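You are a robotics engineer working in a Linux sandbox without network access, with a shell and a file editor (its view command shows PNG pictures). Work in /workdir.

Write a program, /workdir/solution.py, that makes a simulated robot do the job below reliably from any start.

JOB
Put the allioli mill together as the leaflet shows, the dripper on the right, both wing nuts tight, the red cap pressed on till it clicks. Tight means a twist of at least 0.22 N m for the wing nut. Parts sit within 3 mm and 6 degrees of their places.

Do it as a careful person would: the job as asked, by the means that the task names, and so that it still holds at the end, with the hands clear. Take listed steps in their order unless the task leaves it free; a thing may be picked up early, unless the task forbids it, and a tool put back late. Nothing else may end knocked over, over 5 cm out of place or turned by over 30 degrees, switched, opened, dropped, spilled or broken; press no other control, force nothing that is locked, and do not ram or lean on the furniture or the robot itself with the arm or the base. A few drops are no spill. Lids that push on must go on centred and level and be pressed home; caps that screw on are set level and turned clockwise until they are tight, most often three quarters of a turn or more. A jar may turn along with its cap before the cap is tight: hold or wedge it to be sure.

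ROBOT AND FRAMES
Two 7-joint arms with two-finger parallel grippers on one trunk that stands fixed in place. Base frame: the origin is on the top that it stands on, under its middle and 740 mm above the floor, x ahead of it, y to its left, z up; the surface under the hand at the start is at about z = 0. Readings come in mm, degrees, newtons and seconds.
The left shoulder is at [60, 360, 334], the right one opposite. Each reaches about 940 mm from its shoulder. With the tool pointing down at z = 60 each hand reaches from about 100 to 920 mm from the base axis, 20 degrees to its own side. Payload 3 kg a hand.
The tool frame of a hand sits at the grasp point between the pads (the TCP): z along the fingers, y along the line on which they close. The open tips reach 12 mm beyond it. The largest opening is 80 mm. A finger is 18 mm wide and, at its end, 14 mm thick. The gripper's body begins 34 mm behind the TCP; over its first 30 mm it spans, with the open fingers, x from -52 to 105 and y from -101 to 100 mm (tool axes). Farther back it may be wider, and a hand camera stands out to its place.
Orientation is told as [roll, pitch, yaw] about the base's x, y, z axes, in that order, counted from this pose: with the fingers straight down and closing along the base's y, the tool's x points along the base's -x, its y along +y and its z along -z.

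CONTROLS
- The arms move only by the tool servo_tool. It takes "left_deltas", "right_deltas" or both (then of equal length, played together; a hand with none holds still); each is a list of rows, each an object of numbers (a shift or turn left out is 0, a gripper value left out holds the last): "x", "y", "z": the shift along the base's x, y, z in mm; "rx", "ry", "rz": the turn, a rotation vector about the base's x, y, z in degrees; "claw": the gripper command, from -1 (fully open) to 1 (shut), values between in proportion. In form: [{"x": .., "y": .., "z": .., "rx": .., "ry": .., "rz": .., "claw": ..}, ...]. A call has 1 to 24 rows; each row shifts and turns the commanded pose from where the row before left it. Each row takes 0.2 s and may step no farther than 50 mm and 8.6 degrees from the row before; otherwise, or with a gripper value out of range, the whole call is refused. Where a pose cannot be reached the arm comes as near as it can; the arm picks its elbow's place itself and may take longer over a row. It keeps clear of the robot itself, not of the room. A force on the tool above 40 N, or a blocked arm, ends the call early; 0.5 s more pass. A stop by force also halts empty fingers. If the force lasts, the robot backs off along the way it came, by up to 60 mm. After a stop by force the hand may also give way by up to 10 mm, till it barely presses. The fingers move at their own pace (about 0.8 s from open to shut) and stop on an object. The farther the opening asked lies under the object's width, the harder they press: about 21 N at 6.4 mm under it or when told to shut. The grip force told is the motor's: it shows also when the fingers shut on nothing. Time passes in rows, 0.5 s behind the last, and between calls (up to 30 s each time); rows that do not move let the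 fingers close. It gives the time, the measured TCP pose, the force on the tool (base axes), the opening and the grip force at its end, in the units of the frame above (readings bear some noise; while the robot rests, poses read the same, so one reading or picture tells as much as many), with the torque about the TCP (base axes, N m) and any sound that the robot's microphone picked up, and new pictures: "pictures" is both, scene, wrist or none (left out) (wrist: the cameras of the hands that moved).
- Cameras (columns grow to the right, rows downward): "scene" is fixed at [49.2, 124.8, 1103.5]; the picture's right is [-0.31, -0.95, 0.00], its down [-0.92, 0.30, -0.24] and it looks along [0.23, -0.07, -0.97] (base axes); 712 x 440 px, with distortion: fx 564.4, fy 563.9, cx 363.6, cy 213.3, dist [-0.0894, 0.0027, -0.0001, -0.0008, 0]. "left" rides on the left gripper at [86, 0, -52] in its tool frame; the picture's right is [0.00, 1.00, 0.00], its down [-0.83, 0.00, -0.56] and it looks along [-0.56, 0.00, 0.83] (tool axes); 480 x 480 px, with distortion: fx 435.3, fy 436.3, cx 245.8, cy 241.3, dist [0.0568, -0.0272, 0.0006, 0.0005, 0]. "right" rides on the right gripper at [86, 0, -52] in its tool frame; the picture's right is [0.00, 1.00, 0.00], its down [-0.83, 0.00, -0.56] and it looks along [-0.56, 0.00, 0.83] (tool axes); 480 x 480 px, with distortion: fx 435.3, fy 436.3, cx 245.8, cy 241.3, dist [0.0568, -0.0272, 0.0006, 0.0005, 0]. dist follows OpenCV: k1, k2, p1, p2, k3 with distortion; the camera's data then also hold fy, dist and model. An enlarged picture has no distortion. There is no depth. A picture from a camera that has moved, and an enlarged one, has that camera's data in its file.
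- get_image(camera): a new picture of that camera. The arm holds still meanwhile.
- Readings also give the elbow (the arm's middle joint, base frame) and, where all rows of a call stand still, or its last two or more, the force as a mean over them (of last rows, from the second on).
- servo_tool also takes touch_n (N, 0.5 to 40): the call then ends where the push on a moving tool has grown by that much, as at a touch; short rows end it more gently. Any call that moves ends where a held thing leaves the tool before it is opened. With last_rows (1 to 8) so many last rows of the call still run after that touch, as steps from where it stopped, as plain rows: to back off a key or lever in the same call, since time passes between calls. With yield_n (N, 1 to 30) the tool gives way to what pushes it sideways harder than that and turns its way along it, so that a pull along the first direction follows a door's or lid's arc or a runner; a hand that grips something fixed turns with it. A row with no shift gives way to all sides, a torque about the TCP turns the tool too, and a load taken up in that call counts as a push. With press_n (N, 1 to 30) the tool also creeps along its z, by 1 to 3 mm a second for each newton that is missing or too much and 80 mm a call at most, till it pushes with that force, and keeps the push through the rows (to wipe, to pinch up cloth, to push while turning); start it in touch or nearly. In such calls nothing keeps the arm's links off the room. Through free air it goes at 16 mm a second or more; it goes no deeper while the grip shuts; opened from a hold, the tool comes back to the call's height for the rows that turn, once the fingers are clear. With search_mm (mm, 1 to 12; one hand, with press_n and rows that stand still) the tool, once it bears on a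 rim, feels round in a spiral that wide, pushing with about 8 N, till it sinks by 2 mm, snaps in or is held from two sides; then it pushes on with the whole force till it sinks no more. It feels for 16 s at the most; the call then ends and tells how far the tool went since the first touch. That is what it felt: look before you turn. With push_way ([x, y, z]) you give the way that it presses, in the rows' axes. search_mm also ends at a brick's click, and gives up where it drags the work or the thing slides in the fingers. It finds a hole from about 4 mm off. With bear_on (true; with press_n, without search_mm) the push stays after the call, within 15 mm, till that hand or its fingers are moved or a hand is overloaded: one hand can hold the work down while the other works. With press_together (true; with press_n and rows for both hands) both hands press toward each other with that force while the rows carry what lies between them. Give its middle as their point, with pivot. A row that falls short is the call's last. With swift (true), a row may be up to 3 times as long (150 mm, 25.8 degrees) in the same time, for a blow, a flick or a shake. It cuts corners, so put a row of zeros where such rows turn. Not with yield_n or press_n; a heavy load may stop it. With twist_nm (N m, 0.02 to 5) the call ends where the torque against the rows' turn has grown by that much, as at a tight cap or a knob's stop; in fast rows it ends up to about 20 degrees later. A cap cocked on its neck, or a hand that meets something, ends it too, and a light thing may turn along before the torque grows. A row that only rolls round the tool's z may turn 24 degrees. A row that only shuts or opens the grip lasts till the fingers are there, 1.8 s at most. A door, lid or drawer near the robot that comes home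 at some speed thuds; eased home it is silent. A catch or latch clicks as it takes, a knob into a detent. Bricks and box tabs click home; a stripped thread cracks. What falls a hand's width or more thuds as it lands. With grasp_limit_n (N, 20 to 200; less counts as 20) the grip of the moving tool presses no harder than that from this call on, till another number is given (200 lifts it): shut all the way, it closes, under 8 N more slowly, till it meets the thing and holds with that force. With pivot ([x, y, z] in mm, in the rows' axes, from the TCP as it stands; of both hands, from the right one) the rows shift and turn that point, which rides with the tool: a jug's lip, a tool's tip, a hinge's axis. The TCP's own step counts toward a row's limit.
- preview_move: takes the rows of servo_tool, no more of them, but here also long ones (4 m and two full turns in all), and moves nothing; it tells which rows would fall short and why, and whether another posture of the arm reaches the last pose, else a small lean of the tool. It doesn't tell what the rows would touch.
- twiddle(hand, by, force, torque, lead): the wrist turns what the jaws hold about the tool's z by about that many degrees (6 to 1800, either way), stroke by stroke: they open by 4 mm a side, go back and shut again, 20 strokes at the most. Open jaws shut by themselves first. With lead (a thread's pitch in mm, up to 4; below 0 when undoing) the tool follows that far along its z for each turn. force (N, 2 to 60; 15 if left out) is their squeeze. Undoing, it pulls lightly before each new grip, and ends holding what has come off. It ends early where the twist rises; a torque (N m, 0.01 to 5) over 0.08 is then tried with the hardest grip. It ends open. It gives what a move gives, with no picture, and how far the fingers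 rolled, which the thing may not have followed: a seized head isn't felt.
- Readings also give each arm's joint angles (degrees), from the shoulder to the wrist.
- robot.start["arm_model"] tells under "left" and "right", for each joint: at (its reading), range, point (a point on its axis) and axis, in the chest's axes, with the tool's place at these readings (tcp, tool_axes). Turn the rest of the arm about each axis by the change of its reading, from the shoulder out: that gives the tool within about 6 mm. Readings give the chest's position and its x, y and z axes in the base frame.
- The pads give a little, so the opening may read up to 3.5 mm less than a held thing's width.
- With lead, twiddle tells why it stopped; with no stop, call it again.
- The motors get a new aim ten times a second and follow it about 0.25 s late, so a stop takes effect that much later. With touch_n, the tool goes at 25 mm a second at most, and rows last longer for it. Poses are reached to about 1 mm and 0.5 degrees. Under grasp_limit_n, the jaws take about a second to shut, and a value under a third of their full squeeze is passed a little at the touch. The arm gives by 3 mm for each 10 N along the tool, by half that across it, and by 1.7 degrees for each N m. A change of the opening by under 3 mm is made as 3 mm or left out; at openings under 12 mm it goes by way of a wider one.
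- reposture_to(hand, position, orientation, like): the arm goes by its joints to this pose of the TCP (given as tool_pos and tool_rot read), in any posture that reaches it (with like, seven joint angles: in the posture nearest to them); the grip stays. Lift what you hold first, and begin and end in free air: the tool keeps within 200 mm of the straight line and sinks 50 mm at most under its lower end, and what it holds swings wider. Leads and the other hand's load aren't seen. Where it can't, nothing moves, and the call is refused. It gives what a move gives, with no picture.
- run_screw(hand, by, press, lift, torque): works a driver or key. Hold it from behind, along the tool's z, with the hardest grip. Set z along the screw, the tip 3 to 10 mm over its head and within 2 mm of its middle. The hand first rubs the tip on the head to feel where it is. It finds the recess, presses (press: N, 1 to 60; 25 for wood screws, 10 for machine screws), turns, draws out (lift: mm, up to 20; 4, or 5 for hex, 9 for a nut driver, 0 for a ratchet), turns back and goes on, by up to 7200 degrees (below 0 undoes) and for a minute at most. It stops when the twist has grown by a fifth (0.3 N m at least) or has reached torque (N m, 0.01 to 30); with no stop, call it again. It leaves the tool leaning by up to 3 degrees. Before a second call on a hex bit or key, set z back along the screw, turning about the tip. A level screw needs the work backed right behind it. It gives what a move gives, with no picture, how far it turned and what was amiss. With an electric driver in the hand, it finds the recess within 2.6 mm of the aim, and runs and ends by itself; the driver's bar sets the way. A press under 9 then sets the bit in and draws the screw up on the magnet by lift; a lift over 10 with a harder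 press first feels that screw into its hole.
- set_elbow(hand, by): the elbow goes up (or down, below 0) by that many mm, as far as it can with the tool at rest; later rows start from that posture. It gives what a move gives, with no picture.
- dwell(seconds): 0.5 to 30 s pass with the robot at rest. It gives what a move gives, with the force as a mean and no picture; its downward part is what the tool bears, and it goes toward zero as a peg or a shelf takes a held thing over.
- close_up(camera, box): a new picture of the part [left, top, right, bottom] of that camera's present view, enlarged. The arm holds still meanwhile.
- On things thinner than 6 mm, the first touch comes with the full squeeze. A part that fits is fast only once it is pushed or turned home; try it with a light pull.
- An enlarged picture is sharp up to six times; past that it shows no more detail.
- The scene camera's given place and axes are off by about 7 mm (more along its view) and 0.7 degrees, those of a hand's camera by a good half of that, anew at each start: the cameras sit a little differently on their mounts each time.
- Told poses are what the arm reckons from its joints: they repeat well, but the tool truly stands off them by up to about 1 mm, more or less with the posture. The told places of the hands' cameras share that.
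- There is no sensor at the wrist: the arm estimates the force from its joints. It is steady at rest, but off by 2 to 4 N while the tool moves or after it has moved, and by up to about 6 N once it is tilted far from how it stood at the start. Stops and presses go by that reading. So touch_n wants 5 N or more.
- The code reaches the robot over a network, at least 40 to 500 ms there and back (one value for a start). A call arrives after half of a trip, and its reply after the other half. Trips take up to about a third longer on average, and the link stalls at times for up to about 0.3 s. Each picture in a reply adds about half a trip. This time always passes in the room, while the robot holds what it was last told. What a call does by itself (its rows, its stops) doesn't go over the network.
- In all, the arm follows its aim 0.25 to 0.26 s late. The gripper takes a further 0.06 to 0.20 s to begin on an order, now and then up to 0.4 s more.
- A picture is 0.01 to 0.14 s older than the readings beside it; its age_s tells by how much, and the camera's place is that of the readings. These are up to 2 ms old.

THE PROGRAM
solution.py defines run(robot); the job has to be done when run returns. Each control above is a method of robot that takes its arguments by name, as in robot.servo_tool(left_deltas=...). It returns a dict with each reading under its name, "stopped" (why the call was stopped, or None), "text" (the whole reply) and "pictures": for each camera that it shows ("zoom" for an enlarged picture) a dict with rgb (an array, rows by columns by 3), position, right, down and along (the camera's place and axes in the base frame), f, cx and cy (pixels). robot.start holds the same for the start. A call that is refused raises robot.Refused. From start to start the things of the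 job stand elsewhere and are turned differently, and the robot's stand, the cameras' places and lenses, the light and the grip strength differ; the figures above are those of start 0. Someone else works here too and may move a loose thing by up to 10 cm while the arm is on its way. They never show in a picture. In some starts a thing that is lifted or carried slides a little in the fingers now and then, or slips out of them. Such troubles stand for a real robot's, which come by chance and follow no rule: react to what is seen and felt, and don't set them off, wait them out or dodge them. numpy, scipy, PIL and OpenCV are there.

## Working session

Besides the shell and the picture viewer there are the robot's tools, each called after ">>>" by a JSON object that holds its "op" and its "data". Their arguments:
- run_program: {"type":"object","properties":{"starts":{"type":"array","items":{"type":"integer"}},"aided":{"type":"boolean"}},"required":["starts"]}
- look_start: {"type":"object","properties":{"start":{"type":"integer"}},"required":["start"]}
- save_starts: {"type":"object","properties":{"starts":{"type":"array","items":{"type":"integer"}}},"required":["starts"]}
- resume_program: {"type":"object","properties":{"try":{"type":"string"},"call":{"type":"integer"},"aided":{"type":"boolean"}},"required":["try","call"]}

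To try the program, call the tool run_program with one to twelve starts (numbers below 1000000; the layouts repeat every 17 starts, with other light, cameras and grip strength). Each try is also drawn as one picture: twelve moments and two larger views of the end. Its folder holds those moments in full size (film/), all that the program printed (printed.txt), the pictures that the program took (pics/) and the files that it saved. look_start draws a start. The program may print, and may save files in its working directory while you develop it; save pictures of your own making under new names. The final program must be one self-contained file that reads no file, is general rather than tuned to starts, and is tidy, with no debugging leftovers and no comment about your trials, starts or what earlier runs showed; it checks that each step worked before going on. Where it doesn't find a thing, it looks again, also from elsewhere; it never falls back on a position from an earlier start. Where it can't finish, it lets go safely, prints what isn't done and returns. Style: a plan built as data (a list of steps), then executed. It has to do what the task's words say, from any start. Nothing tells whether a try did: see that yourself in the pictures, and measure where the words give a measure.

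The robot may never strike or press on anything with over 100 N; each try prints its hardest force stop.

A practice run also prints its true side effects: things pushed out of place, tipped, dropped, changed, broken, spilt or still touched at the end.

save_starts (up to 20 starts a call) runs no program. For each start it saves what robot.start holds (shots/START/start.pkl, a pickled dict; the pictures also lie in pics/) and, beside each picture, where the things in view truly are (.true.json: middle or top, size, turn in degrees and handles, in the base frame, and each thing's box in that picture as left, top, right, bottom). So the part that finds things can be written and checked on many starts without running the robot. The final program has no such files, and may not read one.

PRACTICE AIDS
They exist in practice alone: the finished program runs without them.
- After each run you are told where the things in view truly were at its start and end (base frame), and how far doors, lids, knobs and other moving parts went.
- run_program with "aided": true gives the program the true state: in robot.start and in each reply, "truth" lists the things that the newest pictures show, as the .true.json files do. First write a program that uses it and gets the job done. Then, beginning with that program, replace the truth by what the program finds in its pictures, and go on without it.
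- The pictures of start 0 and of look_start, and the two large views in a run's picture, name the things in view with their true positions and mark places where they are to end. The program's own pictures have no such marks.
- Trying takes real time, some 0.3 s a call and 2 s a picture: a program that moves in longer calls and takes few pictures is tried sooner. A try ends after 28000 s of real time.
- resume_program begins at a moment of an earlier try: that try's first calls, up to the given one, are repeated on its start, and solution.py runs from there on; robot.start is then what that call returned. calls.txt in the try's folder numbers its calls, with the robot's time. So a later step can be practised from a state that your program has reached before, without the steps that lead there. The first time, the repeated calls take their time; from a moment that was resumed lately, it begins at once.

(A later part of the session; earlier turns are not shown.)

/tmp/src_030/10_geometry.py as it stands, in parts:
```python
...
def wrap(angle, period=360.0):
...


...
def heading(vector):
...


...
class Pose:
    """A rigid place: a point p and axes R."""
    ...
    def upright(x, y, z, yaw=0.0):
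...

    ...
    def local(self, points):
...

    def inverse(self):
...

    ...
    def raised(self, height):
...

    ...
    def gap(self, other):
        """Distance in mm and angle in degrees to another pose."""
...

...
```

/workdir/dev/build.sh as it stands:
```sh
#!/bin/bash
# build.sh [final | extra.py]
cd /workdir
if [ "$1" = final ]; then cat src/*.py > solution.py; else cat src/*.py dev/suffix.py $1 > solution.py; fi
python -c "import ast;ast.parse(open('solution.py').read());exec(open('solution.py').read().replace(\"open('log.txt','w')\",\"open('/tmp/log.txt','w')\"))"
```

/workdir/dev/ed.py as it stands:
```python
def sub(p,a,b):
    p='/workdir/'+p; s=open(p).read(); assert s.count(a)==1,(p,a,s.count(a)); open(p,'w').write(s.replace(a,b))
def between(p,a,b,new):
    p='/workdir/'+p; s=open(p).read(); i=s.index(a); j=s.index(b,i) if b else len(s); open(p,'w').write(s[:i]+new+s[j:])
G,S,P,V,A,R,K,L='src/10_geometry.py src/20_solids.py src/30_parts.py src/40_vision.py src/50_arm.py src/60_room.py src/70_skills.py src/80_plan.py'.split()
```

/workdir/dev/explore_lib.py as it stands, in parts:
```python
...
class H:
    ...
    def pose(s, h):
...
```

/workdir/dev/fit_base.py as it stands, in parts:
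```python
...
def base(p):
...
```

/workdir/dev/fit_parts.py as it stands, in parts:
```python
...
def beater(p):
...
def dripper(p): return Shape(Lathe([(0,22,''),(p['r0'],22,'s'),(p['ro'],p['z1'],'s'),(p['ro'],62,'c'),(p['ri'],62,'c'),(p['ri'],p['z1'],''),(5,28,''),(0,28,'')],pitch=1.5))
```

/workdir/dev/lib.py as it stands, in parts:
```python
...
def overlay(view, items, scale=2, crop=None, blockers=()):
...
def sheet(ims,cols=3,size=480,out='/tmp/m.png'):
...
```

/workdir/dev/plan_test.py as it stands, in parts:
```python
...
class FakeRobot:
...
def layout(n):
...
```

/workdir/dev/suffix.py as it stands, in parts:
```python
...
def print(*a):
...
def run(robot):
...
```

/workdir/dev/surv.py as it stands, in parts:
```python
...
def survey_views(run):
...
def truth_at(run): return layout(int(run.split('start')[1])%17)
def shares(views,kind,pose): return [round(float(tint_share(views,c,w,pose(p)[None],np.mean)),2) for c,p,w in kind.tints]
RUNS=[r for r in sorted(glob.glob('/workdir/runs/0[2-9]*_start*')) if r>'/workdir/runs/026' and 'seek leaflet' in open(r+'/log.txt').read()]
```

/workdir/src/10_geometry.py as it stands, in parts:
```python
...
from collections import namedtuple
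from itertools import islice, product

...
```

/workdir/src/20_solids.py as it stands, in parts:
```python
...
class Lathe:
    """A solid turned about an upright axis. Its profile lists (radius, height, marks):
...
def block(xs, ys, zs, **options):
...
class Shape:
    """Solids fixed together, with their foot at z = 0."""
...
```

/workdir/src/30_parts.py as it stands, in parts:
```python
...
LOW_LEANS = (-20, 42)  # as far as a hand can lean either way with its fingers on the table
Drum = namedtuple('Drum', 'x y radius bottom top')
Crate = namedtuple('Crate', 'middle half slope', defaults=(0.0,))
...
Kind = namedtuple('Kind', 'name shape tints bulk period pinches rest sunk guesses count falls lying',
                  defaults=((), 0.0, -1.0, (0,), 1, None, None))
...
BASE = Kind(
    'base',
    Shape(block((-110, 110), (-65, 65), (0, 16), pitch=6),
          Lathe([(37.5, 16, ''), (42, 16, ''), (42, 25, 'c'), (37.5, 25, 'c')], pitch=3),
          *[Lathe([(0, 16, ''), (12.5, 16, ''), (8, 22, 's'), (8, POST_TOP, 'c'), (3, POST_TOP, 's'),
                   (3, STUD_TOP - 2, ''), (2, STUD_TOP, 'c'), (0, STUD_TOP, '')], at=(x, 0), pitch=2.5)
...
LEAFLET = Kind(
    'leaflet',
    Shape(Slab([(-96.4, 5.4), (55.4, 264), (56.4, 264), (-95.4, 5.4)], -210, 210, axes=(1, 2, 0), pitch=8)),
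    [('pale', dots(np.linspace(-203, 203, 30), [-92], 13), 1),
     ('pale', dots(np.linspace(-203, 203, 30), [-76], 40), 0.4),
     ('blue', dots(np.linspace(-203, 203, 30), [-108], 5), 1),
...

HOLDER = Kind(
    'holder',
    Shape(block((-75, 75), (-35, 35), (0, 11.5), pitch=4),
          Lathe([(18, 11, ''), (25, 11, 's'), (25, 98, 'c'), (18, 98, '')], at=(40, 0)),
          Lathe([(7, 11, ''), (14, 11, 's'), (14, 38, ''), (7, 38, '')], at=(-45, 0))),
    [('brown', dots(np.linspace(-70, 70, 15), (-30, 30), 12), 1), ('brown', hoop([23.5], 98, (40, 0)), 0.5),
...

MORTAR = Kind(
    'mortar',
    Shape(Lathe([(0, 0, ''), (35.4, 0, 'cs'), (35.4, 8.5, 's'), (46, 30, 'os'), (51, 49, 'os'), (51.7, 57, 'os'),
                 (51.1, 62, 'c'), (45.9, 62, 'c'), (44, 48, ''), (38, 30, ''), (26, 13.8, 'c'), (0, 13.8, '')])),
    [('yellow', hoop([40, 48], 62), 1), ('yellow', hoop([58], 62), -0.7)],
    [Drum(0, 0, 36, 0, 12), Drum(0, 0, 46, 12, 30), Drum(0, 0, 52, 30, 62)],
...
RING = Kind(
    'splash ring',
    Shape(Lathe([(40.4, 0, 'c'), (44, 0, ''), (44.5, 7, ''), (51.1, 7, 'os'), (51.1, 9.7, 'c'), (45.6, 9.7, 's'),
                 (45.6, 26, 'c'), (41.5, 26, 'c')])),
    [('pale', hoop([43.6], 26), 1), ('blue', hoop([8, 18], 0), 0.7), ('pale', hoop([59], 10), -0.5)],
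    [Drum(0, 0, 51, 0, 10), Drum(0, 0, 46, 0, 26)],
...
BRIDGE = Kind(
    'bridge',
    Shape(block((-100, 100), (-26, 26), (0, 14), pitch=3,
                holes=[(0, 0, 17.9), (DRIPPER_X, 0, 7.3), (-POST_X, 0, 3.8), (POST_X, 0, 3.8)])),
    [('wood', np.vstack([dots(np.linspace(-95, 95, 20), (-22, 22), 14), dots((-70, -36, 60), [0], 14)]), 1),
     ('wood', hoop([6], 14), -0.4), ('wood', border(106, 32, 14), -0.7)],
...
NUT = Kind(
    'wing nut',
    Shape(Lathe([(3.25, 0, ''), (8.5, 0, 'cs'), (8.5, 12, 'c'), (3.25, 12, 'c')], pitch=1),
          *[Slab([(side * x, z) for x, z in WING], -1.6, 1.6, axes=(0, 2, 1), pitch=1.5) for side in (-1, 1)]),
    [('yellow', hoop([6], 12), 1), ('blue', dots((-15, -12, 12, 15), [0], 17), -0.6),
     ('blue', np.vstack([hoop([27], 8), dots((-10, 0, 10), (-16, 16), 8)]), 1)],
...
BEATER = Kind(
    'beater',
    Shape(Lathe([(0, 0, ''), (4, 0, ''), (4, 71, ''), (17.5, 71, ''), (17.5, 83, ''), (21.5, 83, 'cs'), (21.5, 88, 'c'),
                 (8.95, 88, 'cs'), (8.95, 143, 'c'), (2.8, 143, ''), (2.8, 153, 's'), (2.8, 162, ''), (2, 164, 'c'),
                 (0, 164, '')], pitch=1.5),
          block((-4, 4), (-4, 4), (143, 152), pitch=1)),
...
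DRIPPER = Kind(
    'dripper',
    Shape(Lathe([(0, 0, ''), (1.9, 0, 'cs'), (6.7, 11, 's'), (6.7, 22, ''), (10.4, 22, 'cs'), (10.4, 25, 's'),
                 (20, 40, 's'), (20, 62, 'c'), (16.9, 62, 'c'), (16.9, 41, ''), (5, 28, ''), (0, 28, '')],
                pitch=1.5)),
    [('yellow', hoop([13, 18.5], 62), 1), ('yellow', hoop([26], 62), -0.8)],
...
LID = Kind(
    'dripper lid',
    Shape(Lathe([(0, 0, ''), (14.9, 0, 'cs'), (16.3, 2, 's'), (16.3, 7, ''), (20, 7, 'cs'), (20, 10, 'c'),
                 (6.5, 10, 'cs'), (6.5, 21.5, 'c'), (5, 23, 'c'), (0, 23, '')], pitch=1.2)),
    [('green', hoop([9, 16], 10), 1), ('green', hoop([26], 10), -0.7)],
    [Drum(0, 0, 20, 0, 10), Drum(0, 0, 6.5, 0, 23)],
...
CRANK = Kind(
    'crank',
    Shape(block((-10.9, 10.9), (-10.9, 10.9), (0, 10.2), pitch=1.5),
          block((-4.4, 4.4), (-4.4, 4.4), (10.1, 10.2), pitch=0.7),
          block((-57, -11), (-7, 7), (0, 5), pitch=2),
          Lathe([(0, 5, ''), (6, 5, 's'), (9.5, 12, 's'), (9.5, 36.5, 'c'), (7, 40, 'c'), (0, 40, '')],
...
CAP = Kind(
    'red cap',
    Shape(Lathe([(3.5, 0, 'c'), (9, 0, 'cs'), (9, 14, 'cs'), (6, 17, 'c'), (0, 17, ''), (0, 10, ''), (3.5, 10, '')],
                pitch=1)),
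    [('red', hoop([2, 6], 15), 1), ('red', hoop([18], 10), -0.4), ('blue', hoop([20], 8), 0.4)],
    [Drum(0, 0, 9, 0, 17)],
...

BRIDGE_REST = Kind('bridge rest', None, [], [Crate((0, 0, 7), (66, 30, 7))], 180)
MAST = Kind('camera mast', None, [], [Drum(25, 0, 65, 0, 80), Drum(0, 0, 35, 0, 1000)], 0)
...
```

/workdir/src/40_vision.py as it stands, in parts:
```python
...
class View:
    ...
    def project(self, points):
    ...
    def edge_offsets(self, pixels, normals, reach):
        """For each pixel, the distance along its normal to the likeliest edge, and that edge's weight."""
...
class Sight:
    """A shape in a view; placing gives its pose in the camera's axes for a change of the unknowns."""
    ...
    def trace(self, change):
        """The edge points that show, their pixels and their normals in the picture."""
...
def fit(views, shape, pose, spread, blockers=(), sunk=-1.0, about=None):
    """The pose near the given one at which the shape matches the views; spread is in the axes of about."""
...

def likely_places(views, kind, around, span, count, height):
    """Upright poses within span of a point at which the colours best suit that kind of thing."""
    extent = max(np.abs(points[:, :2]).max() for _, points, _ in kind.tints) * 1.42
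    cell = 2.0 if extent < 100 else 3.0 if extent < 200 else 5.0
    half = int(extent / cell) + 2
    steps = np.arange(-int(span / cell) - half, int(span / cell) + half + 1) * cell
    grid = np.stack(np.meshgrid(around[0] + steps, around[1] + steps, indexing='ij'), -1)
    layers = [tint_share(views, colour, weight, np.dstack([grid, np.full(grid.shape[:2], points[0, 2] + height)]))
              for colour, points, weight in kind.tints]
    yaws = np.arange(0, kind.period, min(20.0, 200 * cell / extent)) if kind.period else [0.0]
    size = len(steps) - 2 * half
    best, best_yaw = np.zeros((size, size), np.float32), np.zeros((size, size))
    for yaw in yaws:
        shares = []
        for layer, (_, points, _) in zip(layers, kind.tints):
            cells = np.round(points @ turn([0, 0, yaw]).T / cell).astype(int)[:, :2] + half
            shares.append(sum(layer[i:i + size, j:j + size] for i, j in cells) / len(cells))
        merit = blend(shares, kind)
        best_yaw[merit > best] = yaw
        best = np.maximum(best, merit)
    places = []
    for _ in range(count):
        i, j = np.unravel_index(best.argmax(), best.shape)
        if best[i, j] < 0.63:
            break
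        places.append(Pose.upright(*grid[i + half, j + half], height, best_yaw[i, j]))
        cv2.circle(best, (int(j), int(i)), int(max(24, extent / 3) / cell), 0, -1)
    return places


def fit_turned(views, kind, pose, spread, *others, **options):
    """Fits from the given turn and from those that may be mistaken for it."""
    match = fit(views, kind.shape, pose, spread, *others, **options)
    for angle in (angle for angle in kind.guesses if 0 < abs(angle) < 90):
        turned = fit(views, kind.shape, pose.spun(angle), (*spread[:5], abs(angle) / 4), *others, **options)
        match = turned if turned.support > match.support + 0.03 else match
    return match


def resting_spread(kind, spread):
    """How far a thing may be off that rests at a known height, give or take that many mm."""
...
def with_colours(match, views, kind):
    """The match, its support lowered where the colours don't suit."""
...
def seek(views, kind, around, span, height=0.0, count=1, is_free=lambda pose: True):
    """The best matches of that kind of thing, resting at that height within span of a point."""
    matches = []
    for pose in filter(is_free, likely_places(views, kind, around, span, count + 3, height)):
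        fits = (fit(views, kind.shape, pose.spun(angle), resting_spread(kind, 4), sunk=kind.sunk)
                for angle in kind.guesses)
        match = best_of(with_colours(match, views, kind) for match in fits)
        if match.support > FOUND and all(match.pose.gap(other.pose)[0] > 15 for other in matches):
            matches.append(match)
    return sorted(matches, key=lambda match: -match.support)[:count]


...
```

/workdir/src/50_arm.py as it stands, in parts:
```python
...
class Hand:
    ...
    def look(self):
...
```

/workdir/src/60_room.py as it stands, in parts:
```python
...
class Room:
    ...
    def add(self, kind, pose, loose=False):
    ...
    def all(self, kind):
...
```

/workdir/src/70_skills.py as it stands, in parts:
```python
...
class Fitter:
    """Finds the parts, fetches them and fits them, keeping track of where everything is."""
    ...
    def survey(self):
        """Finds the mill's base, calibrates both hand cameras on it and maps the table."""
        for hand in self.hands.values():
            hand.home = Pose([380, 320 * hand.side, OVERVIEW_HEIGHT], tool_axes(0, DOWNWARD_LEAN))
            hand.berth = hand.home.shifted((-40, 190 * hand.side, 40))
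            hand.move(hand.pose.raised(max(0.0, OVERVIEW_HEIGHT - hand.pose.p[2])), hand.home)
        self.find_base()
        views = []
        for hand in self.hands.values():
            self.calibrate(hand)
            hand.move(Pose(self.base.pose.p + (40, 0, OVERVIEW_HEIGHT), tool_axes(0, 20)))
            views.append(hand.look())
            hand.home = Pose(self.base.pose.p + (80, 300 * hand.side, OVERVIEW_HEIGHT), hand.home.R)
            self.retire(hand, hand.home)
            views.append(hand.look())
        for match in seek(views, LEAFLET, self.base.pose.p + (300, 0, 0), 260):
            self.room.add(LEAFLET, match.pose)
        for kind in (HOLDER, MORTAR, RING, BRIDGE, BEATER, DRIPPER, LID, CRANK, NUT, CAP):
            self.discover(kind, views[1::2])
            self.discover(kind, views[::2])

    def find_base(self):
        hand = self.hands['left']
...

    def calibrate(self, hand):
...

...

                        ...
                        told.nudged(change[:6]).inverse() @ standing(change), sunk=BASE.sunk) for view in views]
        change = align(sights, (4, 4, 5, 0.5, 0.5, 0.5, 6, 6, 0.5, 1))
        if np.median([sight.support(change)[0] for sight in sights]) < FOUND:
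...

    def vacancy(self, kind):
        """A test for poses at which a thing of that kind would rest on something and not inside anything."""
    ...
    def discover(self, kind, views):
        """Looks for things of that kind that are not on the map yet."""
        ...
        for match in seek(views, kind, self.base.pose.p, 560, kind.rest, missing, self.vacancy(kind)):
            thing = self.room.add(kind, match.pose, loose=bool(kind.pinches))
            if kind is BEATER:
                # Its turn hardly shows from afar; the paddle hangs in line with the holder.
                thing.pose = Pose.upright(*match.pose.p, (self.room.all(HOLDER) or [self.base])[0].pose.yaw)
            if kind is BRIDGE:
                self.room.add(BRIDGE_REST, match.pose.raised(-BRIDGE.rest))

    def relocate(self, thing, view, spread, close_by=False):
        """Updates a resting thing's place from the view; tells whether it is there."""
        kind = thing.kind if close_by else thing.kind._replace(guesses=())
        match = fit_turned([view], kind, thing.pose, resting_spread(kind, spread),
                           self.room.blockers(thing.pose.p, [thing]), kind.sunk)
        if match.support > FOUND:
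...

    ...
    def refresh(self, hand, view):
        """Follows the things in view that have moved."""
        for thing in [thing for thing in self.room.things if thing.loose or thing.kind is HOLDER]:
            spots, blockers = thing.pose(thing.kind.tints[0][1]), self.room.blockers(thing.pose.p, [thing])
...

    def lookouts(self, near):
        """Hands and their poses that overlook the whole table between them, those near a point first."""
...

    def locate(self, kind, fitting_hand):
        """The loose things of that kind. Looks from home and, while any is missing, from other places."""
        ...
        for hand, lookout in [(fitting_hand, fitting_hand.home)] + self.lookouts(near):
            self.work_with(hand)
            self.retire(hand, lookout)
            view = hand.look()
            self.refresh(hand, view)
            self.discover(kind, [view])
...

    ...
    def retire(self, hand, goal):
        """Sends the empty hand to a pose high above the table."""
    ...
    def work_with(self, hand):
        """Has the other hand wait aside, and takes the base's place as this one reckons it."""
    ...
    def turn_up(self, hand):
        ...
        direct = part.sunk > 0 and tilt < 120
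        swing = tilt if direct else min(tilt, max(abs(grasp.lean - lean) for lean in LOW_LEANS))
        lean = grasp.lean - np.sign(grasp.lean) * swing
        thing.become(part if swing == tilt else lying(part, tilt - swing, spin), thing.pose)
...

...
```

```bash
cd /workdir; cat dev/state.py | head -60; python - <<'E'
exec(open('/workdir/dev/state.py').read())
for n in range(17):
    t=layout(n)
    if n==0: print(t)
    break
E
```

```text
exec(open('/workdir/dev/plan_test.py').read().split("if __name__")[0])
def load_state(f):
    st=eval(open(f).read()); F=Fitter(FakeRobot(0)); F.room.things=[]
    for k,p,d in st['things']: vars(F.room.add(globals()[k],Pose(*p))).update(d)
    F.base=F.room.things[st['base']]; F.fitted={k:F.room.things[i] for k,i in st['fitted'].items()}
    for n,d in st['hands'].items():
        h=F.hands[n]; h.mount=np.array(d['mount']); h.home,h.mill,h.aim,h.berth=[Pose(*d[k]) for k in('home','mill','aim','berth')]
    return F
def why(F,h,tool,opening,touching):
    for back in (0,25,HOVER):
        p=backed_off(tool,back)
        for nm,pts in (('hand',p(HAND_POINTS)),('fore',forearm_points(h,p)),('fing',p(finger_points(opening)))):
            print(back,nm,'zmin %.0f'%pts[:,2].min(),[(t.kind.name,round(t.distance(pts),1)) for t in F.room.things if t.distance(pts)<25])
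<__main__.Fitter object at 0x7fbc1d5b0d70>
```

```bash
cd /workdir; cat dev/plan_test.py | head -50; python - <<'E'
exec(open('/workdir/dev/state.py').read())
for n in range(17):
    F=layout(n); h,b,d=[F.room.all(k)[0].pose for k in (HOLDER,BEATER,DRIPPER)]
    print(n,h.local(b.p).round(1),h.local(d.p).round(1),round(wrap(b.yaw-h.yaw)),h.p.round(),F.room.all(LEAFLET)[0].pose.p.round())
E
```

```text
exec(open('/workdir/dev/lib.py').read())
import json
class FakeRobot:
    Refused=KeyError
    def __init__(s,n): s.start=pickle.load(open(f'/workdir/shots/{n}/start.pkl','rb'))
def layout(n):
    th={}
    for f in glob.glob(f'/workdir/shots/{n}/pics/*.true.json'):
        for t in json.load(open(f))['things']: th[(t['name'],tuple(t['centre']))]=t
    F=Fitter(FakeRobot(n)); F.base=F.room.add(BASE,Pose.upright(300,100 if n in(0,11) else 0,0,-90))
    for t in th.values():
        k=BRIDGE_REST if t['name']=='bridge rest' else TRUE[t['name']]; F.room.add(k,true_pose(t),bool(k.pinches))
    return F
def desc(F,th,h):
    c,g=next(F.grasps(th,h),(None,None))
    if not g: return 99,'NONE'
    return c,'%s%s%d/%d%s(%.1f r%.0f)'%('' if serves(g,h) else '*',g.hand.name[0],th.kind.pinches.index(g.pinch),g.lean,'R' if g.offset else '',c,F.room.hand_room(g.hand,g.tool,g.opening,[th]+F.room.all(BRIDGE_REST)))
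if __name__=='__main__':
  for n in map(int,sys.argv[1:]) if sys.argv[1:] else range(17):
    F=layout(n); F0=layout(n); out=[]
    for step in PLAN:
        if type(step) is not Mount: continue
        c=[t for t in F.room.all(step.kind) if t.loose]
        if not c: continue
        th=c[0]; h=F.hands[step.hand]; c,d=desc(F,th,h)
        if c>2 and step.hand=='right':
            c0,d0=desc(F0,F0.room.things[F.room.things.index(th)],F0.hands[step.hand])
            if c0<c-0.5: d+='<early '+d0+'>'
        if c>1.2 or 'early' in d: out.append(step.kind.name.split()[-1][:4]+':'+d)
        under=F.fitted[step.onto] if step.onto in F.fitted else F.base
        th.pose=Pose(under.pose(step.at),F.base.pose.R); th.loose=False; F.fitted[step.name]=th
    print(n,' '.join(out))
0 [40.  -0.7 15. ] [-45.   -0.2  16. ] 0 [ 393. -109.    0.] [588. 101.   0.]
1 [39.4  0.5 15. ] [-45.2  -0.2  16. ] 0 [ 431. -214.    0.] [625.  46.   0.]
2 [40.1  0.9 15. ] [-45.    0.4  16. ] 0 [ 419. -280.    0.] [590.  20.   0.]
3 [39.6 -0.1 15. ] [-44.7   0.2  16. ] 0 [ 466. -298.    0.] [602.  84.   0.]
4 [40.  -0.4 15. ] [-45.    0.6  16. ] 0 [ 431. -260.    0.] [610. -56.   0.]
5 [39.2  0.6 15. ] [-45.2  -0.1  16. ] 0 [ 458. -144.    0.] [619.   2.   0.]
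6 [40.4 -0.4 15. ] [-44.4  -0.2  16. ] 0 [ 415. -210.    0.] [593. -42.   0.]
7 [39.6  0.6 15. ] [-44.7  -0.5  16. ] 0 [ 445. -227.    0.] [613. -35.   0.]
8 [40.1  0.5 15. ] [-45.2   0.1  16. ] 0 [ 413. -285.    0.] [612.  41.   0.]
9 [40.  -0.4 15. ] [-44.   -0.5  16. ] 0 [ 404. -271.    0.] [585. -91.   0.]
10 [40.2 -0.5 15. ] [-45.2   0.1  16. ] 0 [ 407. -323.    0.] [590. -54.   0.]
11 [40.3  0.5 15. ] [-45.7   0.2  16. ] 0 [ 433. -157.    0.] [599. 171.   0.]
12 [39.8  0.3 15. ] [-45.5   1.   16. ] 0 [ 407. -169.    0.] [607.  83.   0.]
13 [40.   0.1 15. ] [-45.   -0.4  16. ] 0 [ 417. -230.    0.] [573. -47.   0.]
14 [40.   0.7 15. ] [-45.    0.2  16. ] 0 [ 498. -276.    0.] [588.  59.   0.]
15 [40.4 -0.4 15. ] [-44.4  -0.2  16. ] 0 [ 412. -286.    0.] [ 605. -108.    0.]
16 [39.9  0.6 15. ] [-45.7   0.2  16. ] 0 [ 444. -206.    0.] [626.  51.   0.]
```

```bash
cd /workdir; python - <<'E'
exec(open('dev/ed.py').read())
between(P,"HOLDER = Kind(","MORTAR = Kind(",'''BEATER_SOCKET, DRIPPER_SOCKET = 40.0, -45.0
HOLDER = Kind(
    'holder',
    Shape(block((-75, 75), (-35, 35), (0, 11.5), pitch=4),
          Lathe([(18, 11, ''), (25, 11, 's'), (25, 98, 'c'), (18, 98, '')], at=(BEATER_SOCKET, 0)),
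          Lathe([(7, 11, ''), (14, 11, 's'), (14, 38, ''), (7, 38, '')], at=(DRIPPER_SOCKET, 0))),
    [],
    [Crate((0, 0, 6), (75, 35, 6)), Drum(BEATER_SOCKET, 0, 25, 0, 98), Drum(DRIPPER_SOCKET, 0, 14, 0, 38)],
    360)

''')
sub(P,"BRIDGE_REST = Kind(","STOCK = (LEAFLET, MORTAR, RING, BRIDGE, BEATER, DRIPPER, LID, CRANK, NUT, CAP)\nBRIDGE_REST = Kind(")
sub(V,'''def likely_places(views, kind, around, span, count, height):
    """Upright poses within span of a point at which the colours best suit that kind of thing."""''','''def likely_places(views, kind, around, span, height):
    """Yields upright poses within span of a point at which the colours suit that kind of thing, the best first."""''')
between(V,"    places = []\n","def fit_turned",'''    while best.max() > 0.63:
        i, j = np.unravel_index(best.argmax(), best.shape)
        yield Pose.upright(*grid[i + half, j + half], height, best_yaw[i, j])
        cv2.circle(best, (int(j), int(i)), int(max(24, extent / 3) / cell), 0, -1)


''')
sub(V,"for pose in filter(is_free, likely_places(views, kind, around, span, count + 3, height)):","for pose in islice(filter(is_free, likely_places(views, kind, around, span, height)), count + 3):")
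between(K,"        for match in seek(views, LEAFLET","    def find_base",'''        if not any(map(self.take_stock, [views[1::2], views[::2]] + [[view] for view in views])):
            any(self.take_stock([self.look_from(*lookout)]) for lookout in self.lookouts(self.base.pose.p))

    def take_stock(self, views):
        """Adds to the map what the views show; tells whether nothing is missing any more."""
        for kind in STOCK:
            self.discover(kind, views)
        return all(len(self.room.all(kind)) == kind.count for kind in STOCK)

''')
between(K,"            thing = self.room.add(kind, match.pose, loose=bool(kind.pinches))","    def relocate",'''            self.room.add(kind, match.pose, loose=bool(kind.pinches))
            if kind is BRIDGE:
                self.room.add(BRIDGE_REST, match.pose.raised(-BRIDGE.rest))
            if kind in (BEATER, DRIPPER) and self.room.all(BEATER) and self.room.all(DRIPPER):
                self.add_holder(*self.room.all(BEATER), *self.room.all(DRIPPER))

    def add_holder(self, beater, dripper):
        """The holder stands under these two. The beater's turn hardly shows from afar; it hangs in line with it."""
        beater.pose = Pose.upright(*beater.pose.p, heading(beater.pose.p - dripper.pose.p))
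        self.room.add(HOLDER, beater.pose @ Pose([-BEATER_SOCKET, 0, -BEATER.rest]))

''')
sub(K,"for thing in [thing for thing in self.room.things if thing.loose or thing.kind is HOLDER]:","for thing in [thing for thing in self.room.things if thing.loose]:")
sub(K,'''    def locate(self, kind, fitting_hand):''','''    def look_from(self, hand, lookout):
        self.work_with(hand)
        self.retire(hand, lookout)
        return hand.look()

    def locate(self, kind, fitting_hand):''')
sub(K,'''            self.work_with(hand)
            self.retire(hand, lookout)
            view = hand.look()
            self.refresh(hand, view)''','''            view = self.look_from(hand, lookout)
            self.refresh(hand, view)''')
sub(K,"(4, 4, 5, 0.5, 0.5, 0.5, 6, 6, 0.5, 1)","(4, 4, 8, 0.5, 0.5, 0.5, 6, 6, 0.5, 1)")
sub(K,'''        swing = tilt if direct else min(tilt, max(abs(grasp.lean - lean) for lean in LOW_LEANS))
''','''        reach = tilt if direct else max(abs(grasp.lean - lean) for lean in LOW_LEANS)
        swings = [tilt] + [tilt - lower for lower, _ in part.falls.attitudes if lower < tilt]
        swing = max((swing for swing in swings if swing <= reach), default=reach)
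''')
E
cat dev/lib.py; dev/build.sh
```

```text
import glob, pickle, time, sys
for _f in sorted(glob.glob('/workdir/src/*.py')): exec(compile(open(_f).read(),_f,'exec'))
def loadview(f, mount=np.zeros(6), hand=None):
    r=pickle.load(open(f,'rb')); k,pic=list(r['pictures'].items())[0]; hand=hand or k; st=r['state']
    tool=Pose(st[hand+'_tool_pos'],Rotation.from_euler('xyz',st[hand+'_tool_rot'],degrees=True).as_matrix()@TOOL_DOWN)
    v=View(pic,mount,finger_places(tool,st[hand+'_opening'])); v.truth=r.get('truth'); v.tool=tool
    return v
def overlay(view, items, scale=2, crop=None, blockers=()):
    im=cv2.resize(view.rgb.astype(np.uint8),None,fx=scale,fy=scale,interpolation=cv2.INTER_CUBIC)
    for shape,pose,*rest in items:
        s=Sight(view,shape,lambda c:view.camera.inverse()@pose,blockers,rest[0] if rest else -1); _,px,_=s.trace(None)
        for u in px: cv2.circle(im,tuple(np.round(((u+0.5)*scale-0.5)*4).astype(int)),4,(255,0,255),-1,cv2.LINE_AA,2)
    return np.ascontiguousarray(im[::-1,::-1])
def sheet(ims,cols=3,size=480,out='/tmp/m.png'):
    rows=(len(ims)+cols-1)//cols; W=np.zeros((rows*size,min(cols,len(ims))*size,3),np.uint8)
    for j,im in enumerate(ims):
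        s=size/max(im.shape[:2]); im=cv2.resize(np.ascontiguousarray(im),None,fx=s,fy=s,interpolation=cv2.INTER_AREA)[:size,:size]
        W[(j//cols)*size:(j//cols)*size+im.shape[0],(j%cols)*size:(j%cols)*size+im.shape[1]]=im
    cv2.imwrite(out,W[...,::-1])
TRUE={'small yellow mortar':MORTAR,'splash ring':RING,'mill bridge':BRIDGE,'amber oil dripper':DRIPPER,'dripper lid':LID,'beater':BEATER,'green crank':CRANK,'wing nut':NUT,'red hub cap':CAP,'allioli mill leaflet':LEAFLET,'beater holder':HOLDER}
def true_pose(th):
    p=Pose.upright(*th['centre'][:2],th['foot_top_z'][0],th['yaw'])
    return p.nudged([23.9,0,0,0,0,0]) if th['name']=='green crank' else p
def rawview(raw,folder):
    f,pic,mount,p,Rm,op=raw; pic=dict(pic); pic['rgb']=cv2.imread(folder+'/'+f)[...,::-1]
    v=View(pic,mount,finger_places(Pose(p,Rm),op)); v.tool=Pose(p,Rm); v.opening=op; return v
def shape_of(n):
    v=globals()[n]; return v.shape if isinstance(v,Kind) else v
def loadfit(f):
    import os
    d=pickle.load(open(f,'rb')); fo=os.path.dirname(f) or '.'
    d['views']=[rawview(r,fo) for r in d['views']]; d['name']=d['shape']; d['shape']=shape_of(d['shape']); d['pose']=Pose(*d['pose'])
    d['blockers']=[(shape_of(n),Pose(p,Rm)) for n,p,Rm in d['blockers'] if n!='x']; d['about']=d['about'] and Pose(*d['about']); return d
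def refit(d,**k):
    a=dict(views=d['views'],shape=d['shape'],pose=d['pose'],spread=d['spread'],blockers=d['blockers'],sunk=d['sunk'],about=d['about']); a.update(k); return fit(**a)
def truth_of(d,word): return [(t['centre'],t['yaw'],t['tilt'],t['foot_top_z']) for t in d['truth'] or [] if word in t['name']]
```

```bash
cd /workdir; python - <<'E'
exec(open('dev/ed.py').read())
between(K,"        if not any(map(self.take_stock","    def find_base",'''        further = ([self.look_from(*lookout)] for lookout in self.lookouts(self.base.pose.p))
        for group in chain([views[1::2], views[::2]], zip(views), further):
            if self.take_stock(group):
                break

    def take_stock(self, views):
        """Adds to the map what the views show; tells whether nothing is missing any more."""
        for kind in STOCK:
            self.discover(kind, views)
        return all(len(self.room.all(kind)) == kind.count for kind in STOCK)

''')
sub(G,"from itertools import islice, product","from itertools import chain, islice, product")
E
dev/build.sh; nproc; cat > /tmp/t.py <<'E'
exec(open('/workdir/dev/surv.py').read())
from multiprocessing import Pool
def one(run):
    try: views,base=survey_views(run)
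    except Exception as e: return run[-12:]+' skip '+str(e)[:40]
    T=truth_at(run); F=Fitter(FakeRobot(0)); F.base=F.room.add(BASE,base); t=time.time()
    for i,g in enumerate(chain([views[1::2],views[::2]],zip(views))):
        ok=F.take_stock(g)
        if ok: break
    out=[]
    for k in STOCK+(HOLDER,):
        for th in T.room.all(k):
            c=F.room.all(k)
            if not c: out.append(k.name+' MISSING'); continue
            m=min(c,key=lambda x:x.pose.gap(th.pose)[0]); d=m.pose.gap(th.pose)[0]; a=wrap(m.pose.yaw-th.pose.yaw,k.period) if k.period else 0
            if d>2.5 or abs(a)>6: out.append('%s %.1f %.0f'%(k.name,d,a))
    return '%s ok=%s group %d %.0fs %s'%(run[-12:],ok,i,time.time()-t,out)
with Pool(4) as p:
    for r in p.imap(one,RUNS): print(r,flush=True)
E
OMP_NUM_THREADS=1 timeout 560 python /tmp/t.py
```

```text
2
029_start102 ok=True group 0 8s []
029_start103 ok=True group 0 10s []
029_start104 ok=True group 0 9s []
029_start106 ok=True group 0 4s []
029_start108 ok=True group 0 7s ['leaflet 153.9 -92', 'wing nut 0.7 -11']
029_start115 ok=True group 0 9s []
030_start120 ok=True group 0 9s []
030_start122 ok=True group 0 4s []
030_start123 ok=True group 0 8s ['crank 2.7 -0']
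030_start124 ok=True group 1 8s ['leaflet 3.0 -0']
030_start125 ok=True group 0 6s ['wing nut 0.6 -15']
030_start126 ok=True group 0 10s []
031_start127 ok=True group 0 11s ['crank 3.0 -0', 'wing nut 2.8 1', 'red cap 2.9 0']
031_start128 ok=True group 0 12s []
031_start129 ok=True group 0 4s []
031_start130 ok=False group 5 5s ['dripper lid MISSING']
032_start127 ok=True group 0 12s ['dripper 2.6 0', 'dripper lid 2.9 0', 'crank 3.1 -1', 'wing nut 2.9 -1', 'wing nut 2.7 0', 'red cap 2.8 0']
033_start127 ok=True group 0 6s ['beater 2.7 -0', 'dripper 3.1 0', 'dripper lid 3.0 0', 'crank 2.9 -0', 'wing nut 3.2 1', 'wing nut 3.3 0', 'red cap 2.7 0', 'holder 2.6 -0']
033_start128 ok=True group 0 7s []
033_start129 ok=True group 0 11s []
034_start127 ok=True group 0 4s ['leaflet 4.1 0', 'mortar 3.1 0', 'bridge 4.1 -1', 'beater 2.7 -0', 'dripper 3.0 0', 'crank 2.8 -1', 'wing nut 3.0 0', 'holder 2.6 -0']
034_start128 ok=True group 0 10s ['wing nut 2.6 0', 'wing nut 2.8 -1', 'red cap 2.7 0']
034_start129 ok=True group 0 5s []
034_start130 ok=False group 5 7s ['dripper lid MISSING', 'wing nut 0.4 11']
034_start131 ok=True group 1 10s ['wing nut 2.7 -0', 'wing nut 2.5 1', 'red cap 2.9 0', 'holder 2.6 -0']
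034_start133 ok=True group 0 10s []
034_start134 ok=True group 0 4s ['leaflet 4.3 0', 'splash ring 3.3 0', 'bridge 3.3 -1', 'dripper 3.3 0', 'dripper lid 3.8 0', 'crank 3.2 -0', 'wing nut 3.7 0', 'wing nut 4.4 0', 'red cap 3.2 0']
034_start135 ok=False group 5 11s ['dripper lid MISSING']
036_start127 ok=True group 0 9s ['leaflet 3.0 -0', 'mortar 2.6 0', 'bridge 3.1 -1', 'dripper 2.6 0', 'dripper lid 2.6 0', 'crank 3.1 -0', 'wing nut 3.0 0', 'red cap 3.0 0']
036_start128 ok=True group 0 10s ['wing nut 2.6 0']
036_start129 ok=True group 0 5s ['wing nut 2.6 -0']
036_start131 ok=True group 0 10s ['wing nut 2.5 0', 'red cap 2.8 0', 'holder 2.6 -0']
037_start127 ok=True group 0 4s ['leaflet 3.4 -1', 'beater 3.4 0', 'dripper 3.5 0', 'dripper lid 3.7 0', 'crank 4.6 -1', 'wing nut 3.2 1', 'wing nut 3.5 0', 'red cap 3.2 0', 'holder 3.2 0']
037_start128 ok=True group 0 9s ['wing nut 2.4 -10']
037_start133 ok=True group 0 6s []
037_start134 ok=True group 0 3s ['splash ring 2.9 0', 'bridge 2.8 -0']
```

```bash
cd /workdir; cat > /tmp/t.py <<'E'
exec(open('/workdir/dev/surv.py').read())
run='/workdir/runs/029_start108'; views,base=survey_views(run); T=truth_at(run); F=Fitter(FakeRobot(0)); F.base=F.room.add(BASE,base)
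tp=T.room.all(LEAFLET)[0].pose; print(tp.p,tp.yaw)
for g in [views[1::2],views[::2]]+[[v] for v in views]:
    ps=list(islice(likely_places(g,LEAFLET,base.p,560,0),6)); print([(p.p[:2].round().tolist(),round(p.yaw),F.vacancy(LEAFLET)(p)) for p in ps])
    print('   ',[(m.pose.p.round().tolist(),round(m.pose.yaw),round(m.support,2),m.seen) for m in seek(g,LEAFLET,base.p,560,0,3,F.vacancy(LEAFLET))])
ims=[overlay(v,[(LEAFLET.shape,tp)]) for v in views]
for run in ('034_start130','034_start135'):
    run='/workdir/runs/'+run; views,base=survey_views(run); T=truth_at(run); tp=T.room.all(LID)[0].pose; print(tp.p,[v.project(tp.p).round() for v in views])
    ims+=[overlay(v,[(LID.shape,tp)]) for v in views]
sheet(ims,4,400)
E
python /tmp/t.py
```

```text
[593. -42.   0.] -86.0
[([580.0, -35.0], -81, True), ([-45.0, -260.0], 124, True), ([695.0, 65.0], -179, True), ([-40.0, 465.0], 121, True), ([-35.0, -450.0], 57, True), ([-45.0, 240.0], 60, True)]
    [([692.0, 76.0, 0.0], -178, np.float32(0.81), 48)]
[([590.0, -45.0], -87, True), ([705.0, 130.0], -163, True), ([600.0, -160.0], -84, True), ([600.0, 100.0], -163, True), ([60.0, -35.0], 92, True), ([55.0, 70.0], 89, True)]
    [([593.0, -43.0, 0.0], -87, np.float32(0.87), 198)]
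[([590.0, -40.0], -87, True), ([710.0, 135.0], -160, True), ([600.0, -155.0], -84, True), ([610.0, 100.0], -157, True), ([60.0, -45.0], 92, True), ([55.0, 60.0], 89, True)]
    [([593.0, -43.0, 0.0], -87, np.float32(1.0), 105)]
[([695.0, 65.0], -179, True), ([-40.0, 465.0], 121, True), ([-45.0, 240.0], 60, True), ([710.0, 370.0], -90, True), ([170.0, 500.0], -87, True), ([590.0, 60.0], 178, True)]
    [([692.0, 76.0, 0.0], -178, np.float32(0.81), 48)]
[([590.0, -45.0], -87, True), ([705.0, 120.0], -166, True), ([600.0, -160.0], -84, True), ([55.0, -30.0], 89, True), ([600.0, 95.0], -166, True), ([55.0, 80.0], 89, True)]
    [([593.0, -42.0, 0.0], -86, np.float32(1.0), 93)]
[([-45.0, -260.0], 124, True), ([585.0, -40.0], -84, True), ([-35.0, -450.0], 57, True), ([695.0, -130.0], 10, True), ([165.0, -270.0], -87, False), ([700.0, -475.0], -87, True)]
    [([593.0, -42.0, 0.0], -86, np.float32(1.0), 44)]
[ 324. -187.    0.] [array([-20., 175.]), array([-279.,  230.]), array([-15., 174.]), array([261., 226.])]
[ 335. -295.    0.] [array([-23., 187.]), array([-289.,  245.]), array([-18., 182.]), array([251., 236.])]
```

View /tmp/m.png

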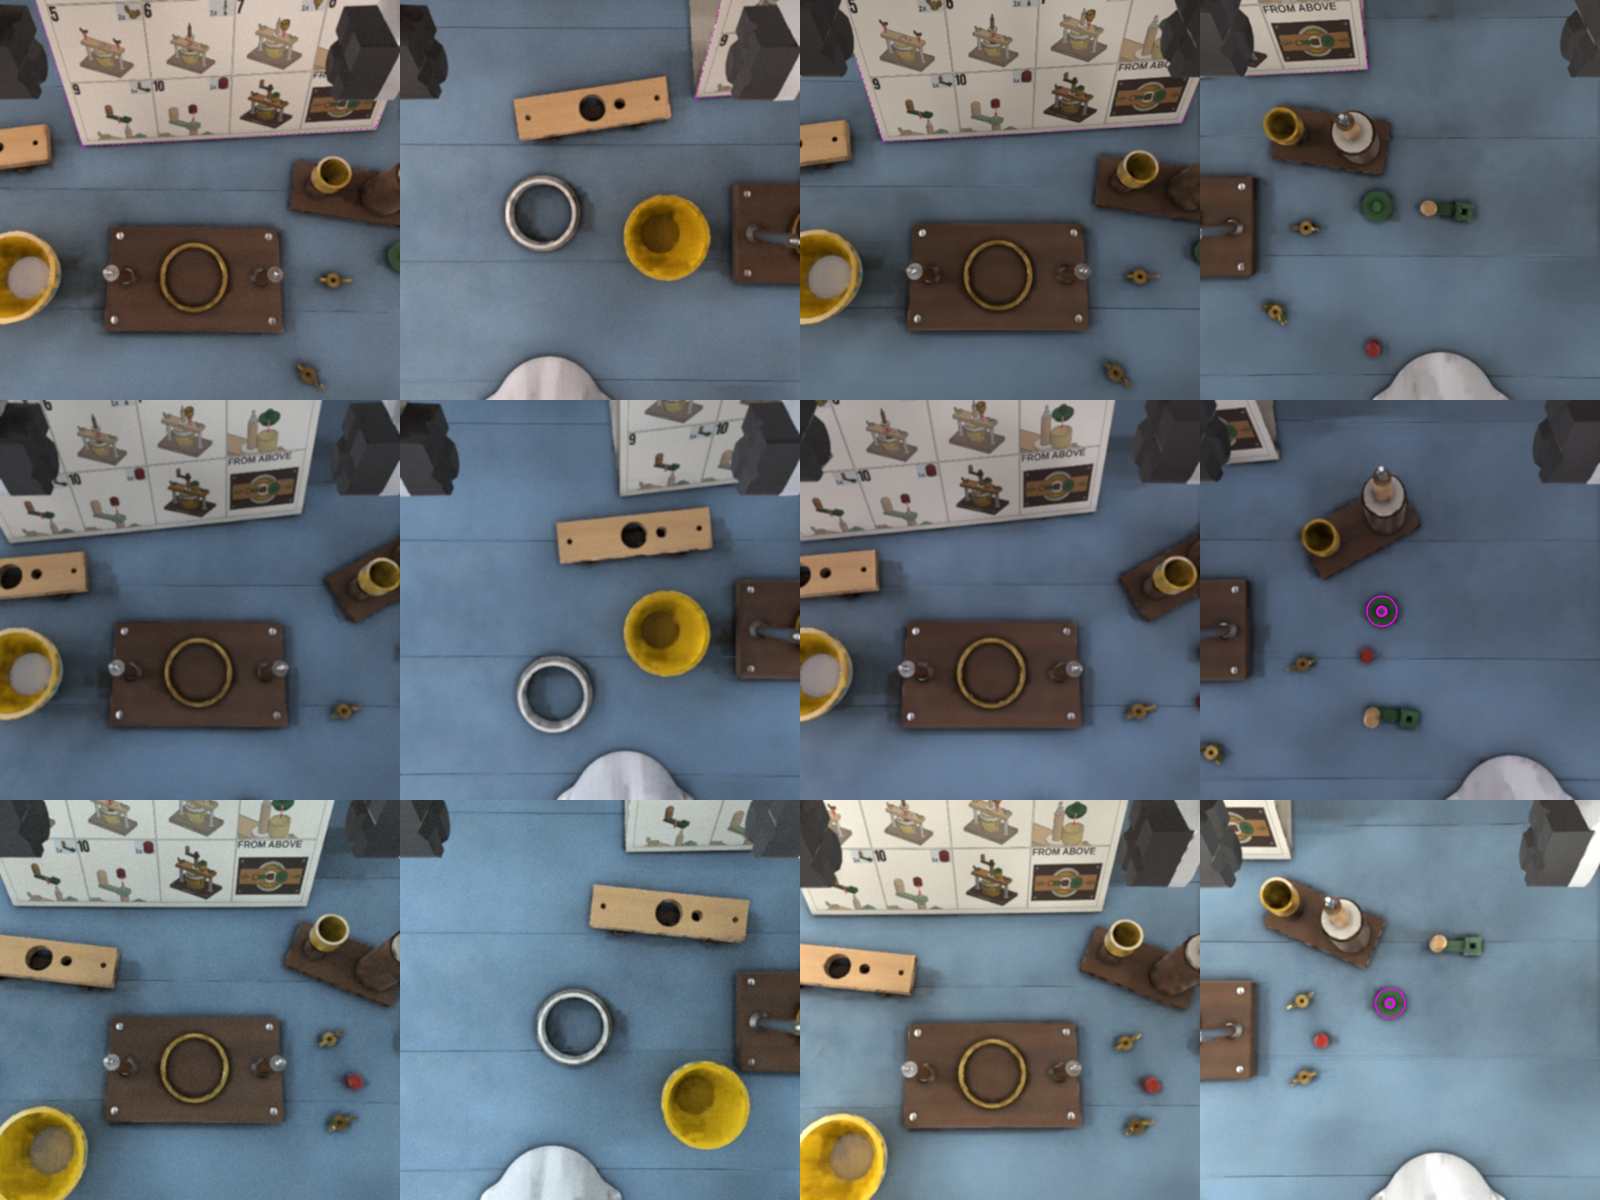

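```bash
cd /workdir; grep -h "seek dripper lid" runs/03[04]_start*/log.txt | cut -c1-110; cat > /tmp/t.py <<'E'
exec(open('/workdir/dev/surv.py').read())
ims=[]
for run in ('034_start130','034_start135','034_start128','034_start129'):
    run='/workdir/runs/'+run; views,base=survey_views(run); T=truth_at(run); tp=T.room.all(LID)[0].pose; F=Fitter(FakeRobot(0)); F.base=F.room.add(BASE,base)
    g=views[3:]
    ps=list(islice(likely_places(g,LID,base.p,560,0),4)); print(tp.p,[(p.p[:2].round().tolist(),F.vacancy(LID)(p)) for p in ps])
    for p in ps[:1]+[tp]:
        m=fit(g,LID.shape,p,resting_spread(LID,4)); print('  ',m.pose.p.round(1),m.support,m.seen,shares(g,LID,m.pose),with_colours(m,g,LID).support)
    u=g[0].project(tp.p).astype(int); ims.append(cv2.resize(g[0].rgb[u[1]-35:u[1]+35,u[0]-35:u[0]+35].astype(np.uint8),None,fx=5,fy=5,interpolation=cv2.INTER_CUBIC))
sheet(ims,4,350)
E
python /tmp/t.py
```

```text
[ 32    62]   seek dripper lid [([319.8, -282.1, 0.0], 0, np.float32(0.86))] 0.3s
[ 32    49]   seek dripper lid [([308.5, -288.8, 0.0], 0, np.float32(0.73))] 0.2s
[ 32    54]   seek dripper lid [([327.8, -266.3, 0.0], 0, np.float32(0.88))] 0.2s
[ 32    44]   seek dripper lid [([302.1, -287.7, 0.0], 0, np.float32(0.84))] 0.4s
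[ 32    45]   seek dripper lid [([328.0, -271.6, 0.0], 0, np.float32(0.9))] 0.4s
[ 32    46]   seek dripper lid [([328.1, -157.8, 0.0], 0, np.float32(0.92))] 0.2s
[ 34    48]   seek dripper lid [([330.1, -178.3, 0.0], 0, np.float32(0.87))] 0.5s
[ 34    48]   seek dripper lid [([313.5, -261.1, 0.0], 0, np.float32(0.84))] 0.3s
[ 34    49]   seek dripper lid [([212.0, -172.9, 0.0], 0, np.float32(0.83))] 0.2s
[ 34    50]   seek dripper lid [] 0.4s
[ 34    50]   seek dripper lid [] 0.4s
[328   590]   seek dripper lid [([323.4, -187.4, 0.0], 0, np.float32(0.58))] 0.1s
[ 34    52]   seek dripper lid [([303.4, -291.3, 0.0], 0, np.float32(0.91))] 0.6s
[ 34    49]   seek dripper lid [([324.3, -259.9, 0.0], 0, np.float32(0.82))] 0.4s
[ 34    47]   seek dripper lid [([257.5, -189.1, 0.0], 0, np.float32(0.87))] 0.2s
[ 34    46]   seek dripper lid [] 0.4s
[ 34    46]   seek dripper lid [] 0.4s
[ 324. -187.    0.] [([321.0, -188.0], True), ([185.0, -220.0], True), ([489.0, -410.0], True), ([489.0, 38.0], True)]
   [ 323.6 -187.3    0. ] 0.5283687710762024 282 [0.98, 0.98] 0.5283688
   [ 323.6 -187.3    0. ] 0.5354610085487366 282 [0.98, 0.98] 0.535461
[ 335. -295.    0.] [([332.0, -295.0], True), ([414.0, -399.0], True), ([488.0, -489.0], True), ([488.0, -71.0], True)]
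   [ 334.  -294.8    0. ] 0.5306122303009033 294 [0.98, 0.98] 0.53061223
   [ 334.  -294.8    0. ] 0.523809552192688 294 [0.98, 0.98] 0.52380955
[ 314. -263.    0.] [([313.0, -262.0], True), ([305.0, -352.0], True), ([513.0, -514.0], True), ([513.0, -64.0], True)]
   [ 313.5 -261.1    0. ] 0.8435114622116089 262 [0.98, 0.98] 0.84351146
   [ 313.5 -261.1    0. ] 0.8358778357505798 262 [0.98, 0.98] 0.83587784
[ 211. -174.    0.] [([209.0, -174.0], True), ([185.0, -268.0], True), ([485.0, -80.0], True), ([485.0, -508.0], True)]
   [ 212. -173.    0.] 0.8300395011901855 253 [0.98, 0.98] 0.8300395
   [ 212. -173.    0.] 0.8300395011901855 253 [0.98, 0.98] 0.8300395
```

View /tmp/m.png

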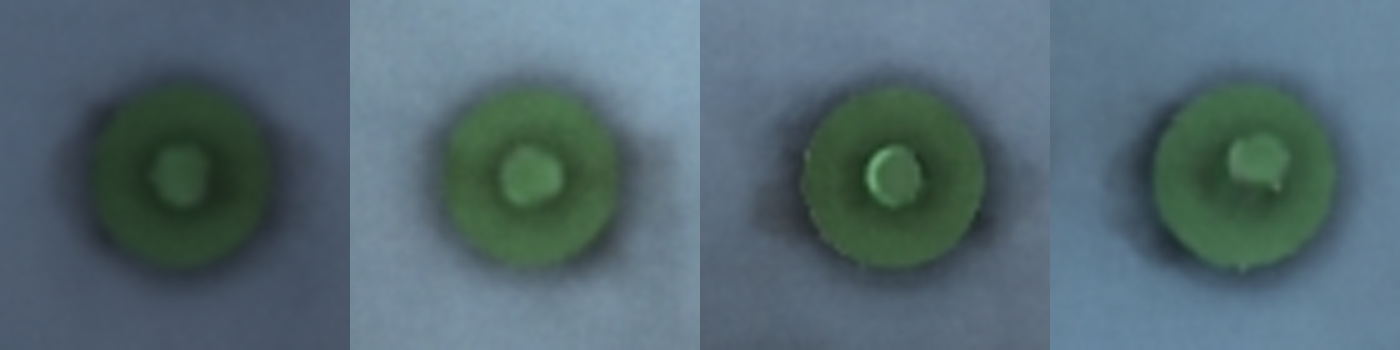

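```bash
cd /workdir; cat > /tmp/t.py <<'E'
exec(open('/workdir/dev/surv.py').read())
for run in ('034_start130','034_start135','034_start128'):
    run='/workdir/runs/'+run; views,base=survey_views(run); T=truth_at(run); tp=T.room.all(LID)[0].pose
    v=views[3]; m=fit([v],LID.shape,tp,resting_spread(LID,4))
    s=Sight(v,LID.shape,lambda c:v.camera.inverse()@m.pose); pts,px,nm=s.trace(None); o,w=v.edge_offsets(px,nm,3)
    key=np.round(np.c_[np.hypot(pts[:,0],pts[:,1]),pts[:,2]],1); print(run[-3:],'grain',v.grain)
    for k in np.unique(key,axis=0):
        i=(key==k).all(1)
        if i.sum()>3: print('  ',k,i.sum(),'off %.2f sd %.2f w %.2f'%(o[i].mean(),o[i].std(),w[i].mean()))
E
python /tmp/t.py
```

```text
130 grain 2.5
   [ 5. 23.] 24 off -0.93 sd 0.56 w 1.00
   [ 6.5 10. ] 17 off 0.18 sd 0.20 w 1.00
   [ 6.5 21.5] 32 off 0.46 sd 0.53 w 1.00
   [20.  7.] 85 off -1.62 sd 1.45 w 0.60
   [20. 10.] 100 off -1.77 sd 1.38 w 0.69
135 grain 2.5
   [ 5. 23.] 24 off -1.23 sd 0.36 w 1.00
   [ 6.5 10. ] 18 off 0.08 sd 0.28 w 1.00
   [ 6.5 21.5] 32 off 0.13 sd 0.35 w 1.00
   [20.  7.] 100 off -1.91 sd 1.48 w 0.73
   [20. 10.] 100 off -1.77 sd 1.51 w 0.72
128 grain 2.5
   [ 5. 23.] 24 off -0.87 sd 0.81 w 1.00
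   [ 6.5 10. ] 17 off 0.35 sd 0.18 w 1.00
   [ 6.5 21.5] 32 off 0.39 sd 0.65 w 1.00
   [20.  7.] 65 off -0.34 sd 1.05 w 0.89
   [20. 10.] 100 off -0.49 sd 1.08 w 0.92
```

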